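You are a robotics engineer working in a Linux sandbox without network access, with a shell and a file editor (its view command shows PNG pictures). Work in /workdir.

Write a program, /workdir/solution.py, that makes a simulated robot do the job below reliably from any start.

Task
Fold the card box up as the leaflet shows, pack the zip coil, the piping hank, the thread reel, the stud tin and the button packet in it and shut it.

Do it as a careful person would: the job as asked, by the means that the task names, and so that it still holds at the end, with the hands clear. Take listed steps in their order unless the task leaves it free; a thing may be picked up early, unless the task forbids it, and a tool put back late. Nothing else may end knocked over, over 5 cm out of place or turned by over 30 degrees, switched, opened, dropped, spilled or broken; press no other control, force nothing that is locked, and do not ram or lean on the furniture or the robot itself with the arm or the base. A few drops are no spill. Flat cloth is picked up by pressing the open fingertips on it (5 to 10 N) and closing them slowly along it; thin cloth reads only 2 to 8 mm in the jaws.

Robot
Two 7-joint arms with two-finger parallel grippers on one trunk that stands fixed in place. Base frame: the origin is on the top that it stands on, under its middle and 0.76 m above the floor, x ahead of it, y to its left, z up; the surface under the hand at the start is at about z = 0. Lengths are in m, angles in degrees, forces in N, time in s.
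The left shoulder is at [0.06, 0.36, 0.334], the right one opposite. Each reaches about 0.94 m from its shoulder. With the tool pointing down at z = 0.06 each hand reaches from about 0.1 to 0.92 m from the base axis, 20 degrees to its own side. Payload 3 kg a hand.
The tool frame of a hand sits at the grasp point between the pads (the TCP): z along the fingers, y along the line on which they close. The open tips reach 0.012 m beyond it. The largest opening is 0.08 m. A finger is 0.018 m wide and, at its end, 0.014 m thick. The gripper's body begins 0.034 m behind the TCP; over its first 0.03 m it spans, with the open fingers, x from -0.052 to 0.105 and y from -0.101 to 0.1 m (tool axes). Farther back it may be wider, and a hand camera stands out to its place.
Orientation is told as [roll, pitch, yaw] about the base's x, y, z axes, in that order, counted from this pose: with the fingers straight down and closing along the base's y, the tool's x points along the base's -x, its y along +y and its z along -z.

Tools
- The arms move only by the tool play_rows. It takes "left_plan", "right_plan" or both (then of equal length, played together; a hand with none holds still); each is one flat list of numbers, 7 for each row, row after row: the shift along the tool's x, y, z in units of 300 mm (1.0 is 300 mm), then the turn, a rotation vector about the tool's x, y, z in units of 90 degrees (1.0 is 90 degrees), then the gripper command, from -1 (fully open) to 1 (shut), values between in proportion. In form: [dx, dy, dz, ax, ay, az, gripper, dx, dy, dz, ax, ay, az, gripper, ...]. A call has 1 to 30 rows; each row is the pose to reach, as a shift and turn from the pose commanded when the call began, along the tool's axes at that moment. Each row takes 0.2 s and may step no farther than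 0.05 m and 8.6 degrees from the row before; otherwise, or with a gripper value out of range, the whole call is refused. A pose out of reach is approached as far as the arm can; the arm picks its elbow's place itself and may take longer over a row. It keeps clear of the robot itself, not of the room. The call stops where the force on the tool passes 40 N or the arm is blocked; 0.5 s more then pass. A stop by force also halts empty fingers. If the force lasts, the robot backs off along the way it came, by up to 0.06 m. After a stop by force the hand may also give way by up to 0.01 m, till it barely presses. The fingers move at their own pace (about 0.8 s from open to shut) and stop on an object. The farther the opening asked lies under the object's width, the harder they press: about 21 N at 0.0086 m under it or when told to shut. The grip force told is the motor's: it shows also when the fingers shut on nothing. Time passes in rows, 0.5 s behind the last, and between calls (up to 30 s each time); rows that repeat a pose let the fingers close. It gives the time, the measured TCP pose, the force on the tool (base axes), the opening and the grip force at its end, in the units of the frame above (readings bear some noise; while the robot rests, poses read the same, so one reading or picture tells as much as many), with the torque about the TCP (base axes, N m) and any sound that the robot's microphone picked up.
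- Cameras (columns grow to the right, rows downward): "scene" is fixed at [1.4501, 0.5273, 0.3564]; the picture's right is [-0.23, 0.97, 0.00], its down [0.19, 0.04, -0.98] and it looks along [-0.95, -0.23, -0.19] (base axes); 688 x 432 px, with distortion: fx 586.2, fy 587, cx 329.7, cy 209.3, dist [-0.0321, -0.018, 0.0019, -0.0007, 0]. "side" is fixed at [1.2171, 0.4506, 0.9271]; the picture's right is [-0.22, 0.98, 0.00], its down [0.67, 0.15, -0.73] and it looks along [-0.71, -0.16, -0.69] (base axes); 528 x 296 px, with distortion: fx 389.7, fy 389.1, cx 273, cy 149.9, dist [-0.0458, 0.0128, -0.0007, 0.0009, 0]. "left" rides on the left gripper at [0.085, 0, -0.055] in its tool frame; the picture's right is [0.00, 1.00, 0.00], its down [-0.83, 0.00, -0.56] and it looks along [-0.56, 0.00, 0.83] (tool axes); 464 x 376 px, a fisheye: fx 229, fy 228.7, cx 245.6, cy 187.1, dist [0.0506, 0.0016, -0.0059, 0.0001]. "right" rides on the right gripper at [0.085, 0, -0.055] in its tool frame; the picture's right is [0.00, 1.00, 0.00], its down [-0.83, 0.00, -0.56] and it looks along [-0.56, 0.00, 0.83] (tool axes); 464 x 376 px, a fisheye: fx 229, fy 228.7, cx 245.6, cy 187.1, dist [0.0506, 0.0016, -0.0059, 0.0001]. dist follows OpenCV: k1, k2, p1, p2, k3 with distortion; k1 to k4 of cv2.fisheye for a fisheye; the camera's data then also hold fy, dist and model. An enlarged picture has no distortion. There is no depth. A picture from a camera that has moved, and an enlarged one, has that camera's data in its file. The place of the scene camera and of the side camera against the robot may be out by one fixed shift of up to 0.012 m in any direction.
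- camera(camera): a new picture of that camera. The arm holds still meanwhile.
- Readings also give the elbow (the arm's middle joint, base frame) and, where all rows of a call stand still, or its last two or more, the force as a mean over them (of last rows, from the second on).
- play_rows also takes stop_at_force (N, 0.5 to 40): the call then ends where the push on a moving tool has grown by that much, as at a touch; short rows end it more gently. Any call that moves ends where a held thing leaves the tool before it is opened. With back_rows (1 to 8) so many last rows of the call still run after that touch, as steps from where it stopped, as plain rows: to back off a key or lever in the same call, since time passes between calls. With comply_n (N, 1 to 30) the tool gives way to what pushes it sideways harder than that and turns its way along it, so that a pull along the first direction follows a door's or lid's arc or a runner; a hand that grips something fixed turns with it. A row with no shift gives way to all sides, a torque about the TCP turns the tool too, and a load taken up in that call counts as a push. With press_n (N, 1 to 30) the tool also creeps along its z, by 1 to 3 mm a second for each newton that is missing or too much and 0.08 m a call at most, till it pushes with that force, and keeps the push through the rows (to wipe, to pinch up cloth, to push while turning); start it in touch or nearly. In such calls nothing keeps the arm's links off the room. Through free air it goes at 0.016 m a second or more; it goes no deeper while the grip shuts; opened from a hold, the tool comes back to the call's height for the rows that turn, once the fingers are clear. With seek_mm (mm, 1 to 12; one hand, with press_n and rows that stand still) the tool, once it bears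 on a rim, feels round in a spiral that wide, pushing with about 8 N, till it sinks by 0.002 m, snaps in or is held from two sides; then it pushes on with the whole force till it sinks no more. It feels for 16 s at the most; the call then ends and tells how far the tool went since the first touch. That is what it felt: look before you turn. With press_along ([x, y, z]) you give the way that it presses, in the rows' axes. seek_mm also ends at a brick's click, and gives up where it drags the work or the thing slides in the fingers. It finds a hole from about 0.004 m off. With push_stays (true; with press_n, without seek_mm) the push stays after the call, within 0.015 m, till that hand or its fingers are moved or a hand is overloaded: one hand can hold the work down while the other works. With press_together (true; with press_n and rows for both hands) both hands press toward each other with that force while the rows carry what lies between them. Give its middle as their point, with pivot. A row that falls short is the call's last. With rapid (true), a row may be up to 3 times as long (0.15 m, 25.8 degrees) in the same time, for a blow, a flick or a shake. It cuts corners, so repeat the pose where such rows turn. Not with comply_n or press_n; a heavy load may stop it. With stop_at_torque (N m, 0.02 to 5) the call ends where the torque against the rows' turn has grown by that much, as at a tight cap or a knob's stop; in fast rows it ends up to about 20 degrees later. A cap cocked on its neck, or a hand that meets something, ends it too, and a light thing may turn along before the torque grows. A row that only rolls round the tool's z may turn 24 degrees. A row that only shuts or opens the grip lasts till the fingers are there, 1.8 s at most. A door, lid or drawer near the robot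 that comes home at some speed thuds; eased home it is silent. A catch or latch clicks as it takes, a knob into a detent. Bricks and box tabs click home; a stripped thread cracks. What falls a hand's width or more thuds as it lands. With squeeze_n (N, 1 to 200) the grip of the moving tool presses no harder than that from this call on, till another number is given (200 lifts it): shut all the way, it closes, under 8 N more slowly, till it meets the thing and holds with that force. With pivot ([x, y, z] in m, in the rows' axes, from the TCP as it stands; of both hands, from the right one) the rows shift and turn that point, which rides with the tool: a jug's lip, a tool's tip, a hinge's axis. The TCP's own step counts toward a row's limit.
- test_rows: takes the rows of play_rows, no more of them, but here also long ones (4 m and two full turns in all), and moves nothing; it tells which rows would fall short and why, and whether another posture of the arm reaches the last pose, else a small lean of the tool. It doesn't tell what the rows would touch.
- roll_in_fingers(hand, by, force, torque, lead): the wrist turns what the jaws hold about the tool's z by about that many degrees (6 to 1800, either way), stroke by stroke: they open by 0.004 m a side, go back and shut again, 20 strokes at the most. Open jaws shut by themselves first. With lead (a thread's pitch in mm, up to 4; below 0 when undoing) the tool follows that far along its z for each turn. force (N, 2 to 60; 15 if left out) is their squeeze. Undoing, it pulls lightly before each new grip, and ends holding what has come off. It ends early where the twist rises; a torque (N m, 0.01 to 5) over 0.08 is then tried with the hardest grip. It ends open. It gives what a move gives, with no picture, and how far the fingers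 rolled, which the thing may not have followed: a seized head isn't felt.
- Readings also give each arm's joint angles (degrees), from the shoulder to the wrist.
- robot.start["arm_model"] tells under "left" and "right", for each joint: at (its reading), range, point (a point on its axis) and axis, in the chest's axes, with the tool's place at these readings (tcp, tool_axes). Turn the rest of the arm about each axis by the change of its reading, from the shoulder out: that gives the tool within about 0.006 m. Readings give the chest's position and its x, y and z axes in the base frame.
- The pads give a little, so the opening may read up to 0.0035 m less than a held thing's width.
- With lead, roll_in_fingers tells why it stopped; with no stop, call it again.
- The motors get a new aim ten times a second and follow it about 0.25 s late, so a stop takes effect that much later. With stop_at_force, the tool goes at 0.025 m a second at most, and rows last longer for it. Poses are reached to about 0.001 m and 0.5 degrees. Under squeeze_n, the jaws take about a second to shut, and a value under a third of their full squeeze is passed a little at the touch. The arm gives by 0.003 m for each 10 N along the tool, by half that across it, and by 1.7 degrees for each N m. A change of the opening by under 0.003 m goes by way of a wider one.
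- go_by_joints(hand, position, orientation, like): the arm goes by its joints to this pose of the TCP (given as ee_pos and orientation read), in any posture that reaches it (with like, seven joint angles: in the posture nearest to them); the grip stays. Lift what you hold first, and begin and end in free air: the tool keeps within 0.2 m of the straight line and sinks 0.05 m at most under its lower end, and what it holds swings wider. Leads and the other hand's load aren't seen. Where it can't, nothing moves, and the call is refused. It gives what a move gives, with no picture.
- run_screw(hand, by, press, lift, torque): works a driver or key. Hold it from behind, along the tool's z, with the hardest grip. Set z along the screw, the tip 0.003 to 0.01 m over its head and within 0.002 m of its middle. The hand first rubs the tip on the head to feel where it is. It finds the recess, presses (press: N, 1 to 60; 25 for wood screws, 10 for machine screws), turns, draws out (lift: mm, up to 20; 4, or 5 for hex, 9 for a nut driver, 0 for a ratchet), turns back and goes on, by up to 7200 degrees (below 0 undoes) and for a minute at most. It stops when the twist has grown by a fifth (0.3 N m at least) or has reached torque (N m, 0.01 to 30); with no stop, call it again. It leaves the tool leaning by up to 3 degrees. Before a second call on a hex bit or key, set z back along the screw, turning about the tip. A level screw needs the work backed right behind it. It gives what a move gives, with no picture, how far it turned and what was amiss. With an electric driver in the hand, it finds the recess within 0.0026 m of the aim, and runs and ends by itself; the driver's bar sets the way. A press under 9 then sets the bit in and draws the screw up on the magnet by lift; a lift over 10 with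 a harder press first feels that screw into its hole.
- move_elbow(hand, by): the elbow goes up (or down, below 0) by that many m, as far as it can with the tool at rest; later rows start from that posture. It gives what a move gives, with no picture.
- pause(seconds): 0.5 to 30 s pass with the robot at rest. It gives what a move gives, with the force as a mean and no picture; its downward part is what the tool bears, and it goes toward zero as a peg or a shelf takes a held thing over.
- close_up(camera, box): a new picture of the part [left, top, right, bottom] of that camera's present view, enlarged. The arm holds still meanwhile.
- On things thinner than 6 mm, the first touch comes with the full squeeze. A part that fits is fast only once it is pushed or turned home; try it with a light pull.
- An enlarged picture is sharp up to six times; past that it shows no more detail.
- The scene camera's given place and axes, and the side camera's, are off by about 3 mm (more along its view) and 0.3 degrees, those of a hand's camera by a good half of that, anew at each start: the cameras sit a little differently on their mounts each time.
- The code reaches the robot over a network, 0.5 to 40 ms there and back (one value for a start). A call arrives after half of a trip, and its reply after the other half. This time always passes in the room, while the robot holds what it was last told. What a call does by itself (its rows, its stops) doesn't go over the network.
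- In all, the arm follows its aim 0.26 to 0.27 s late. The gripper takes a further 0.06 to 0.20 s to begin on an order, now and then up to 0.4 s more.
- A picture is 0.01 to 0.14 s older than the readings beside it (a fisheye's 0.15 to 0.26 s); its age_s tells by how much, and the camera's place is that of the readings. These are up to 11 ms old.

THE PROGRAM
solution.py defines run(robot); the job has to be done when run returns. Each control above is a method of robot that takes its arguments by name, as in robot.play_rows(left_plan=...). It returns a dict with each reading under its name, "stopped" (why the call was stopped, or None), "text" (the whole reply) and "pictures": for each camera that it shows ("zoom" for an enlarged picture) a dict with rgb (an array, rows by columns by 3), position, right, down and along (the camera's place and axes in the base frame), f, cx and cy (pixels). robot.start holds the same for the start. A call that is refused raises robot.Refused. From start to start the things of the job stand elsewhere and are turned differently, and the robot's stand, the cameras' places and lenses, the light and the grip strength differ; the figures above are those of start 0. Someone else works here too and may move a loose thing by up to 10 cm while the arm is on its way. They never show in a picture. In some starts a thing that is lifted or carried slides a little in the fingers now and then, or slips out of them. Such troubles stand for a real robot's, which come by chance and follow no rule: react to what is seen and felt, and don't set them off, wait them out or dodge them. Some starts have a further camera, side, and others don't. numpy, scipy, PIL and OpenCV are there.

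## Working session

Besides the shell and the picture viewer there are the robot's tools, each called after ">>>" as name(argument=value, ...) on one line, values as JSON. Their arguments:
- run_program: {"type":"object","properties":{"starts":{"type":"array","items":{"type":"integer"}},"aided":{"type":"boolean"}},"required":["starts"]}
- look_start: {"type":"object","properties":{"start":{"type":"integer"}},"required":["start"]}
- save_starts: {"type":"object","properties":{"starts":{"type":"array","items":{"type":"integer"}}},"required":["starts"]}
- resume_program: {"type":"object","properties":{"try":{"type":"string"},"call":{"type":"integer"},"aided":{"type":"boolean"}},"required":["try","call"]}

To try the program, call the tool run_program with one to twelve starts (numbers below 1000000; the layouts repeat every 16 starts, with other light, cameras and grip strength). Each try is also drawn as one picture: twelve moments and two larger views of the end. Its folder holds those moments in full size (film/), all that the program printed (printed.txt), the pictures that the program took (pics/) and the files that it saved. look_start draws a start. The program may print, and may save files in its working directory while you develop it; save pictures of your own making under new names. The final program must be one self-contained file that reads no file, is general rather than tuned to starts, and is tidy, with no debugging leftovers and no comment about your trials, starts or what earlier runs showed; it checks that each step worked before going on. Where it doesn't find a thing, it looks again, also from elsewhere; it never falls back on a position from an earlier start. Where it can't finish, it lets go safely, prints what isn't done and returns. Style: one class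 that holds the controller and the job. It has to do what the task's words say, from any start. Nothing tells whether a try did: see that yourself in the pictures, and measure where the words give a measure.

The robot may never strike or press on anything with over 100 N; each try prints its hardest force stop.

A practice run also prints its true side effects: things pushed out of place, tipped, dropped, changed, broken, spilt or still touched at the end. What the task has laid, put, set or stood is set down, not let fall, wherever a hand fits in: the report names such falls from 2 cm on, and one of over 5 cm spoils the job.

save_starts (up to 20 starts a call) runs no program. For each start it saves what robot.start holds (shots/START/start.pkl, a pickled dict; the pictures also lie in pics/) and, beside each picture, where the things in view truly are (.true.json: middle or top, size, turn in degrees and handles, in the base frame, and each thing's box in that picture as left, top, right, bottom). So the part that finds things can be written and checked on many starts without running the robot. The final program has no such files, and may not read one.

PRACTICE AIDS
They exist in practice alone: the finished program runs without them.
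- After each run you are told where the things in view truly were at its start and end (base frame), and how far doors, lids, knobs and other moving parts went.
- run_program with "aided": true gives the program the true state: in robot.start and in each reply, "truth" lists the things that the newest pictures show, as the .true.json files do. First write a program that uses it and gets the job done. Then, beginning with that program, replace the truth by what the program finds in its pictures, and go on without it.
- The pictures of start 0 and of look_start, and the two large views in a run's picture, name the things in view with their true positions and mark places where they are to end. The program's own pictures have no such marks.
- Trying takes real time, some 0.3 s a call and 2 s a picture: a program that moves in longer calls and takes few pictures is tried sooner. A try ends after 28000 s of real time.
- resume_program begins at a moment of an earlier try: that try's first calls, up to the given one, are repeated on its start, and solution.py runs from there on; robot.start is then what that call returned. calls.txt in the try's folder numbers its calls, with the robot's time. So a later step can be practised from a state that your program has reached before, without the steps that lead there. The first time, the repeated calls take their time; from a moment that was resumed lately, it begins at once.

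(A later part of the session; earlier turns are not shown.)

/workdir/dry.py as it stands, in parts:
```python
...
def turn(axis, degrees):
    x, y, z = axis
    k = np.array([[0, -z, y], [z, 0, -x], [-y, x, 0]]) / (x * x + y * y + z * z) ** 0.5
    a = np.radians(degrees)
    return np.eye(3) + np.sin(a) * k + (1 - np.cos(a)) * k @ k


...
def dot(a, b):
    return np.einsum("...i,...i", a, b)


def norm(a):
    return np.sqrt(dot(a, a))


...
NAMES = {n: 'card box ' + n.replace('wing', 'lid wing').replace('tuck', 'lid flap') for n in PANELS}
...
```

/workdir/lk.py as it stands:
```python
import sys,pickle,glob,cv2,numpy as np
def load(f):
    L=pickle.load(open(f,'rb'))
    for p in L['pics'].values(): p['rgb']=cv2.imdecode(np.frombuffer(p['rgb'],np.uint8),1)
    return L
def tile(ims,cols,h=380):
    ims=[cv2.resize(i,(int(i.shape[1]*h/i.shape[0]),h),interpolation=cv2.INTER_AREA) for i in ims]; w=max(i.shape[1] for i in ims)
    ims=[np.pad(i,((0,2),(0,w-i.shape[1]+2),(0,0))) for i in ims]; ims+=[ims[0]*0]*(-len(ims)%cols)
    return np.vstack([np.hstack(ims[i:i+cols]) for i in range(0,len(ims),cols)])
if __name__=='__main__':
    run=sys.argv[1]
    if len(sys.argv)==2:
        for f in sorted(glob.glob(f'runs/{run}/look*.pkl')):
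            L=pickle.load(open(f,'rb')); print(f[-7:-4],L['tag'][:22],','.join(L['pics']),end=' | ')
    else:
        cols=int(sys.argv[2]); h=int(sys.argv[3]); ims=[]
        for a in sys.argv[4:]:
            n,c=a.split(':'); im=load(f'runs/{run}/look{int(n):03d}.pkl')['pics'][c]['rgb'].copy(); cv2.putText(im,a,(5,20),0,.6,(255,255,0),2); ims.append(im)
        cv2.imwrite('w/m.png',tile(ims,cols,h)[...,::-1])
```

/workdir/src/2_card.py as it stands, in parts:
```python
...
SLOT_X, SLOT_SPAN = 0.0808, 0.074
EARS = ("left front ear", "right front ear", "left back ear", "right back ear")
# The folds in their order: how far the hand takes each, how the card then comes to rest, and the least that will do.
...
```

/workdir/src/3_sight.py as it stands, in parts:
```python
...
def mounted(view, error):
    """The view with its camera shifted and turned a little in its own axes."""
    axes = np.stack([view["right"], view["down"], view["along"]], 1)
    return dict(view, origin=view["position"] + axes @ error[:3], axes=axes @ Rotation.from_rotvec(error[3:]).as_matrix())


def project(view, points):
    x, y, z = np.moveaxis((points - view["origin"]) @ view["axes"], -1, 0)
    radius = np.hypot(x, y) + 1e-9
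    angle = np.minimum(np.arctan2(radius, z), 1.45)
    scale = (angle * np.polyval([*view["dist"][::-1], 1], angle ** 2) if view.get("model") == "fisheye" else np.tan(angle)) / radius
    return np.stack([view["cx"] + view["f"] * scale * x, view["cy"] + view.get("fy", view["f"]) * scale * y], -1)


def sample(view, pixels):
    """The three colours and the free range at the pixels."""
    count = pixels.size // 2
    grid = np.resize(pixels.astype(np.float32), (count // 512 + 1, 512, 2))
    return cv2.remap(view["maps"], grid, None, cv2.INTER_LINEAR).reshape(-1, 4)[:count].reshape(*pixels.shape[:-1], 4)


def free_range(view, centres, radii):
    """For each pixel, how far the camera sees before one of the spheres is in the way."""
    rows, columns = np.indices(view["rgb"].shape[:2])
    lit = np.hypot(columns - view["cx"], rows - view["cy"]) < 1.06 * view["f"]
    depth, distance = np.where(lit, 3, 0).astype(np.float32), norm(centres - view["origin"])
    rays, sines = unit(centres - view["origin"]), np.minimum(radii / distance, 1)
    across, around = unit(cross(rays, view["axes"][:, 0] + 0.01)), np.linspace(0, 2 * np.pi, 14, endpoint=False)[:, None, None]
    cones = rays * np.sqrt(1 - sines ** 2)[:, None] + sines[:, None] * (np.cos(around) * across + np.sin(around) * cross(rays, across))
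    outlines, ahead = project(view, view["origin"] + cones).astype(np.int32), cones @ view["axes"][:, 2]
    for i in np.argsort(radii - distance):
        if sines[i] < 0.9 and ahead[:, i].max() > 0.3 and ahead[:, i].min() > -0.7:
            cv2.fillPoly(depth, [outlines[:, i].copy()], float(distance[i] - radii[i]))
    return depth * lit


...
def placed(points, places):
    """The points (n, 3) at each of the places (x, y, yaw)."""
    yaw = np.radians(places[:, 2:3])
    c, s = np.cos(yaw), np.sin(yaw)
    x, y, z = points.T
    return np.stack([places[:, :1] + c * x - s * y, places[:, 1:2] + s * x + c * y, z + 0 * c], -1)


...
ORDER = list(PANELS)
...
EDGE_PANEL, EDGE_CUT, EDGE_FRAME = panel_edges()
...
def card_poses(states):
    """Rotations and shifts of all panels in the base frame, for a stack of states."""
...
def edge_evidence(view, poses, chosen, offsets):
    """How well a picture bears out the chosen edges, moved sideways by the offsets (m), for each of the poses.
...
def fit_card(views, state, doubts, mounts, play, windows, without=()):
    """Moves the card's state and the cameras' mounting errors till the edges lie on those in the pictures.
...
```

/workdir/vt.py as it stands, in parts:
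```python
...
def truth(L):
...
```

View /workdir/w/m.png

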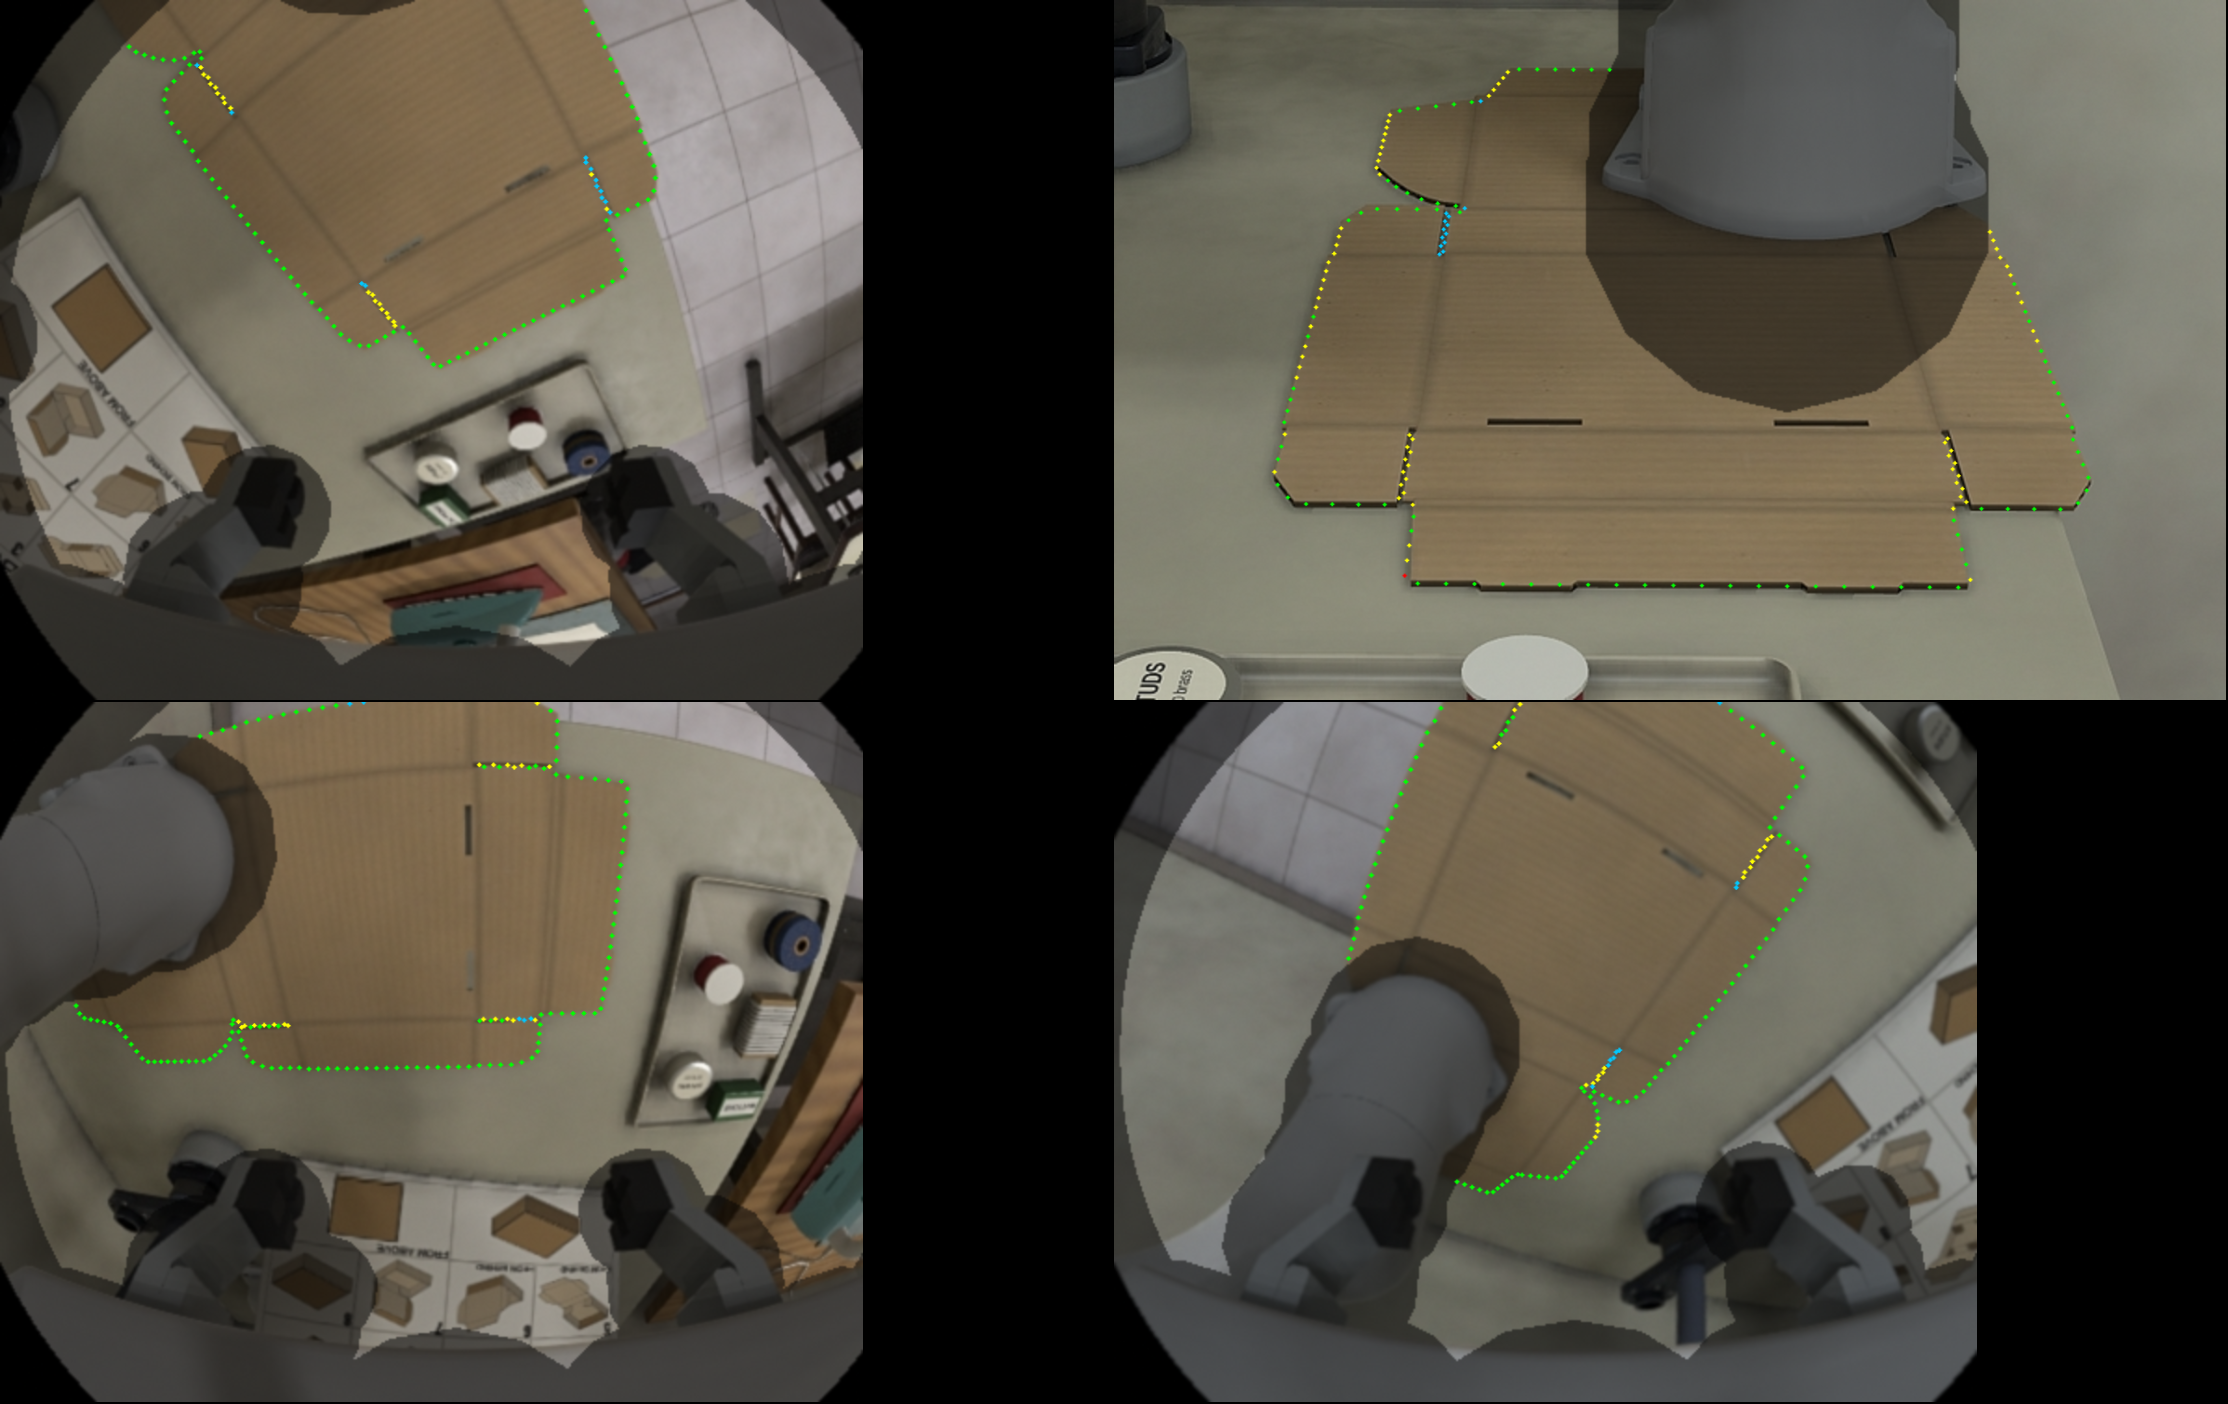

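```bash
cd /workdir; sed -i 's/< 1.06 \* view/< 1.12 * view/' src/3_sight.py; python3 - <<'E'
s=open('t.py').read()
open('vt.py','a').write(s[s.index('def occl'):s.index('run=sys')])
E
cat > t.py <<'E'
exec(open('vt.py').read())
play={'scene':np.r_[[.008]*3,[.005]*3],'left':np.r_[[.0012]*3,[.003]*3]}; play['right']=play['left']
acc={}; M=[]
seg=[(ORDER[p].replace('left ','').replace('right ','').replace('front ear','ear').replace('back ear','ear'),round(abs(f[0,2]),2),round(abs(f[1,2]),2),int(np.sign((f[:2,2]*np.sign(f[:2,0])).sum()))) for p,f in zip(EDGE_PANEL,EDGE_FRAME)]
for run in sorted(glob.glob('runs/07[23]*')):
    try: Ls=[lk.load(f'{run}/look{n:03d}.pkl') for n in (3,4,5)]
    except Exception as e: continue
    if not Ls[0]['tag'].startswith('survey'): continue
    place,A=truth(Ls[0]); state=np.r_[place,np.zeros(14)]; mounts={c:np.zeros(6) for c in ('scene','left','right')}
    V=[mk(p,'scene' if c=='zoom' else c,L,np.zeros(6)) for L in Ls for c,p in L['pics'].items()]
    pts=placed(np.array([(x,y,.003) for x in np.linspace(-.05,.05,9) for y in np.linspace(-.06,.06,9)]),place[None])[0]
    for v in V:
        s=sample(v,project(v,pts)); s=s[s[:,3]>norm(pts-v['origin'])]; v['maps'][...,:3]-=np.median(s[:,:3],0)
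    st,m,d,sup=fit_card(V,state,np.r_[.02,.02,5,[.01]*14],mounts,play,(.012,.008,.005,.003,.002,.0015,.0015))
    e=(st-state)[:3]*[1000,1000,1]; M.append(np.r_[e,np.concatenate(list(m.values()))*1000]); print(run[-7:],M[-1],(sup[1].sum()/sup[0].sum()).round(2))
    for v in V:
        if v['camera']=='scene': continue
        for k,(vv,ss) in enumerate(((v,state),(mounted(v,m[v['camera']]),st))):
            off=np.linspace(-.008,.008,33); _,e,ev,p,side=edge_evidence(vv,card_poses(ss[None]),np.arange(len(EDGE_PANEL)),off)
            sh=np.maximum(ev-.5*ev.max(1,keepdims=True),0)+1e-9; miss=sh@off/sh.sum(1); o=EDGE_FRAME[e,:,2]@turn(Z,ss[2]).T; c=dot(o,side)
            for i in np.flatnonzero((ev.max(1)>.4)&(c>.6)): acc.setdefault(seg[e[i]],[[],[]])[k].append(miss[i]/c[i]*1000)
print(np.mean(M,0),np.std(M,0),sep='\n')
for k,v in sorted(acc.items()): print(k,len(v[0]),[np.median(x).round(1) for x in v if x])
E
timeout 300 python3 t.py
```

```text
start16 [-1.2  0.7 -0.3 -6.   6.8 -3.7  5.1 -0.4 -3.2  0.4  0.9 -2.3 -1.2  0.1  1.7  0.2  1.  -2.2 -0.9  1.6 -1.6] 0.58
start17 [-0.3 -0.1 -0.2 -2.4  1.5  6.7 -1.7  2.2 -0.7  0.7  1.6 -1.  -4.3  1.8  0.8  0.3  0.9 -0.6 -2.5  1.1 -0.3] 0.66
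start18 [-1.  -0.4  0.1 -3.7  6.9 -8.9  2.6 -1.4 -1.8  0.3  1.6 -2.6 -1.6 -0.  -0.5 -0.4  0.6 -0.1 -1.4 -1.3 -0. ] 0.65
start19 [-1.3 -1.4 -0.2  3.7  6.2 -4.2  1.2  3.6 -1.6 -0.3  1.7 -0.5 -4.9 -0.4  1.   0.6  1.4 -0.8 -3.1  2.2 -0.1] 0.57
start20 [-0.7 -0.5  0.1 -4.3  2.6  1.6  2.1  1.5 -1.4  1.1  2.3 -2.7 -4.2  2.7  1.3  0.1  1.3 -1.5 -2.5 -0.1 -1.5] 0.56
start21 [-1.3 -0.  -0.2 -0.7  2.7 -0.7 -1.5 -4.9  1.4  0.3  2.4 -2.9 -4.5  0.4  1.5  1.1  1.8 -1.6 -2.9  2.3  2.1] 0.62
start23 [-0.5  0.9 -0.2  3.7  6.8 -3.6 -0.7  2.4 -3.7 -0.2  0.7 -0.2 -2.2 -1.   0.3  0.7  0.6 -1.5 -1.1  2.8  1.1] 0.59
start24 [ 0.2  0.1  0.1  1.4  4.9  7.5 -2.4 -3.1 -0.6  1.2  2.2 -1.6 -4.7  2.3  2.3  1.3  0.  -0.8  0.2  2.7  1.8] 0.66
start25 [-0.7  0.2 -0.2 -6.2  2.4  2.3 -1.1 -0.4 -3.2  0.5  1.3 -2.6 -2.5  0.1  1.1  0.1  0.8 -3.   0.1  1.  -0.9] 0.7
start26 [-0.5 -0.7  0.1 -5.1  4.1  3.4  0.8 -2.5  5.  -0.1  1.7 -2.6 -4.  -1.2  1.1  0.3 -0.  -0.6  0.4  1.3 -0.9] 0.64
start27 [-0.7 -1.  -0.1  5.8 -2.1  4.2  1.6  2.  -0.1  0.8  0.7 -1.3 -1.   0.9  1.2  1.4 -0.5 -0.1  0.8  3.4  1.5] 0.66
start29 [-0.3  2.2  0.1 -3.9  3.2  0.8 -1.5 -0.4 -3.   1.1 -0.5 -2.2  1.6  3.8  0.9  1.1  1.1  0.6 -3.2  2.7  0.5] 0.64
start32 [ 0.5  0.4 -0.2 -3.9  5.9 -3.1 -1.8 -1.8 -3.2 -1.5  1.3 -2.  -3.  -3.  -1.3  0.2  0.  -0.3 -0.7  0.7  0.8] 0.52
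start33 [-0.3 -0.7 -0.1 -0.1  2.5  5.2  7.3  4.6 -3.4  0.6  1.6 -2.7 -3.   0.5  0.5  0.6  1.4 -0.8 -4.   1.8  0.1] 0.62
start34 [-0.4 -1.1 -0.1 -6.1  6.8 -8.  -2.   0.6 -1.2  0.7  1.1 -2.2 -0.9  0.9 -0.2 -0.3  1.3 -1.1 -2.8 -0.5 -0.6] 0.61
start36 [ 0.2 -0.4  0.   3.5  3.9  3.9  2.2  1.9 -1.6  0.7  1.7 -1.5 -3.3  1.6  0.5  0.1  0.9 -1.2 -2.  -0.4 -0.4] 0.49
start37 [-0.1  0.9 -0.1 -3.8 10.5 -8.5 -0.1 -1.2  2.4  0.5  0.2  0.4 -1.4  1.5  0.5 -0.   0.1  0.8 -1.4 -0.2 -0.4] 0.62
start39 [-0.1 -1.8 -0.  -0.   2.   5.1 -0.6 -0.5 -2.1 -0.3  0.7 -0.9 -1.4 -0.7  0.4  1.1  1.1  0.2 -3.2  3.4  1.9] 0.57
start40 [-0.   0.6 -0.1 -1.4  2.7 -4.2  2.9  3.4 -2.2 -0.6  0.6  0.8 -1.8 -2.  -1.2  0.   0.2 -0.9 -0.1  0.4 -0.7] 0.67
start42 [-0.3  0.1 -0.1  1.3  5.6 -0.1  3.2  0.7  4.9  0.9  0.7 -1.7 -1.4  1.4  0.8 -0.   0.5 -2.   0.6  0.2 -0.9] 0.64
start44 [-0.   0.2 -0.3 -4.9  8.2 -5.4 -1.3 -1.8  1.9  0.1  0.6 -0.7 -0.5  0.7 -0.4  1.1  0.7  0.  -1.8  3.2  1. ] 0.59
start45 [-0.6  0.9 -0.  -1.5 -0.8  4.7  1.4 -0.3 -1.2  2.1  0.9 -0.9 -2.5  5.9  2.5  0.   0.7 -1.3 -1.  -0.1  0.1] 0.64
start46 [-0.7  0.4 -0.1 -3.3  7.2 -4.   1.3 -0.8  0.7  0.5  1.9 -2.4 -3.7  1.1 -0.7  0.5  1.9 -0.7 -4.8  0.9 -0.1] 0.69
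start47 [-1.  -0.  -0.4  4.3  6.  -8.2  0.2 -1.6  0.5  1.   0.8 -2.2  0.1  1.7  2.2  0.   1.6 -2.6 -2.7 -0.8 -0.9] 0.69
[-0.5 -0.  -0.1 -1.4  4.4 -0.7  0.7  0.1 -0.7  0.4  1.2 -1.6 -2.3  0.8  0.7  0.4  0.8 -0.9 -1.7  1.2  0.1]
[0.5 0.9 0.1 3.6 2.9 5.1 2.4 2.2 2.4 0.7 0.7 1.  1.6 1.8 1.  0.5 0.6 0.9 1.5 1.4 1. ]
('back wall', np.float64(0.0), np.float64(1.0), 1) 125 [np.float64(0.4), np.float64(2.0)]
('back wall', np.float64(1.0), np.float64(0.0), 1) 33 [np.float64(-0.6), np.float64(0.3)]
('ear', np.float64(0.0), np.float64(1.0), -1) 405 [np.float64(0.1), np.float64(-1.2)]
('ear', np.float64(0.0), np.float64(1.0), 1) 865 [np.float64(-1.5), np.float64(-0.7)]
('ear', np.float64(0.47), np.float64(0.88), 1) 396 [np.float64(-1.9), np.float64(-0.7)]
('ear', np.float64(1.0), np.float64(0.0), 1) 818 [np.float64(-1.6), np.float64(-0.4)]
('front wall', np.float64(0.0), np.float64(1.0), 1) 157 [np.float64(0.8), np.float64(1.9)]
('inner wall', np.float64(0.0), np.float64(1.0), 1) 527 [np.float64(-2.2), np.float64(-1.7)]
('inner wall', np.float64(1.0), np.float64(0.0), 1) 958 [np.float64(-1.8), np.float64(0.1)]
('lid', np.float64(0.0), np.float64(1.0), 1) 113 [np.float64(1.8), np.float64(3.0)]
('side', np.float64(0.0), np.float64(1.0), 1) 2220 [np.float64(-1.2), np.float64(-0.3)]
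('tuck', np.float64(0.21), np.float64(0.98), 1) 168 [np.float64(-2.5), np.float64(-0.4)]
('tuck', np.float64(1.0), np.float64(0.0), 1) 174 [np.float64(-6.0), np.float64(-2.9)]
('wall top', np.float64(0.0), np.float64(1.0), 1) 111 [np.float64(-1.3), np.float64(-0.4)]
('wing', np.float64(0.0), np.float64(1.0), 1) 526 [np.float64(-3.0), np.float64(-1.4)]
('wing', np.float64(0.5), np.float64(0.87), 1) 218 [np.float64(-2.8), np.float64(-2.1)]
('wing', np.float64(0.68), np.float64(0.73), 1) 171 [np.float64(-1.5), np.float64(-1.4)]
('wing', np.float64(0.94), np.float64(0.35), 1) 225 [np.float64(-4.3), np.float64(-1.5)]
('wing', np.float64(0.95), np.float64(0.32), -1) 185 [np.float64(-0.2), np.float64(-0.2)]
```

```bash
cd /workdir; python3 - <<'E'
s=open('src/3_sight.py').read()
s=s.replace('[view["cx"] + view["f"] * scale * x, view["cy"] + view.get("fy", view["f"]) * scale * y], -1)','[view["cx"] + view["f"] * scale * x, view["cy"] + view.get("fy", view["f"]) * scale * y], -1) - 0.5')
open('src/3_sight.py','w').write(s)
s=open('t.py').read()
s=s.replace("print(run[-7:],M[-1],(sup[1].sum()/sup[0].sum()).round(2))","""
    for n,mm in NAMES.items():
        for L in Ls:
            t=L['truth'].get(mm)
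            if t and 'pivot' in t: C.setdefault(n,[]).append(np.r_[((np.array(t['centre'][:2])-place[:2])@turn(Z,place[2])[:2,:2]),((np.array(t['pivot'][:2])-place[:2])@turn(Z,place[2])[:2,:2])]*1000)""").replace("acc={};","acc={}; C={};").replace("print(k,len(v[0]),[np.median(x).round(1) for x in v if x])","print(*k,len(v[0]),*[np.median(x).round(1) for x in v if x])")+"for n,v in C.items(): print(n,np.mean(v,0))\n"
open('t.py','w').write(s)
E
timeout 300 python3 t.py
```

```text
[-0.5 -0.  -0.1 -1.3  4.4 -0.8  1.1 -0.3 -0.8  0.1  0.8 -1.6 -1.3 -0.1  0.3  0.1  0.5 -0.9 -0.9  0.5 -0.2]
[0.5 1.  0.1 3.6 2.8 5.1 2.4 2.2 2.4 0.7 0.7 1.  1.6 1.8 1.  0.5 0.6 0.9 1.5 1.4 1. ]
back wall 0.0 1.0 1 125 0.8 2.0
back wall 1.0 0.0 1 29 0.0 0.4
ear 0.0 1.0 -1 401 0.3 -1.3
ear 0.0 1.0 1 865 -1.2 -0.7
ear 0.47 0.88 1 393 -1.4 -0.7
ear 1.0 0.0 1 817 -1.2 -0.3
front wall 0.0 1.0 1 164 0.7 2.0
inner wall 0.0 1.0 1 527 -2.1 -1.7
inner wall 1.0 0.0 1 956 -1.2 0.1
lid 0.0 1.0 1 110 2.4 3.0
side 0.0 1.0 1 2213 -0.9 -0.3
tuck 0.21 0.98 1 169 -1.4 -0.2
tuck 1.0 0.0 1 176 -4.5 -2.4
wall top 0.0 1.0 1 111 -0.9 -0.4
wing 0.0 1.0 1 533 -2.2 -1.3
wing 0.5 0.87 1 218 -2.2 -2.1
wing 0.68 0.73 1 171 -1.2 -1.3
wing 0.94 0.35 1 225 -3.2 -1.1
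wing 0.95 0.32 -1 185 -0.3 -0.2
front wall [113.2  -0.1  86.7   0.1]
wall top [143.2  -0.  139.6   0. ]
inner wall [172.5  -0.1 146.4  -0. ]
back wall [-113.2   -0.2  -86.6   -0. ]
lid [-221.3   -0.2 -139.6    0. ]
left side [   0.  -128.2   -0.  -101.5]
left front ear [ 112.4 -128.2   83.1 -128.8]
left back ear [-112.6 -128.   -83.2 -128.9]
right side [  0.  128.2  -0.  101.4]
right front ear [112.5 127.9  83.  128.5]
right back ear [-112.5  127.8  -83.2  128.8]
left wing [-224.7 -117.9 -221.3  -97.2]
```

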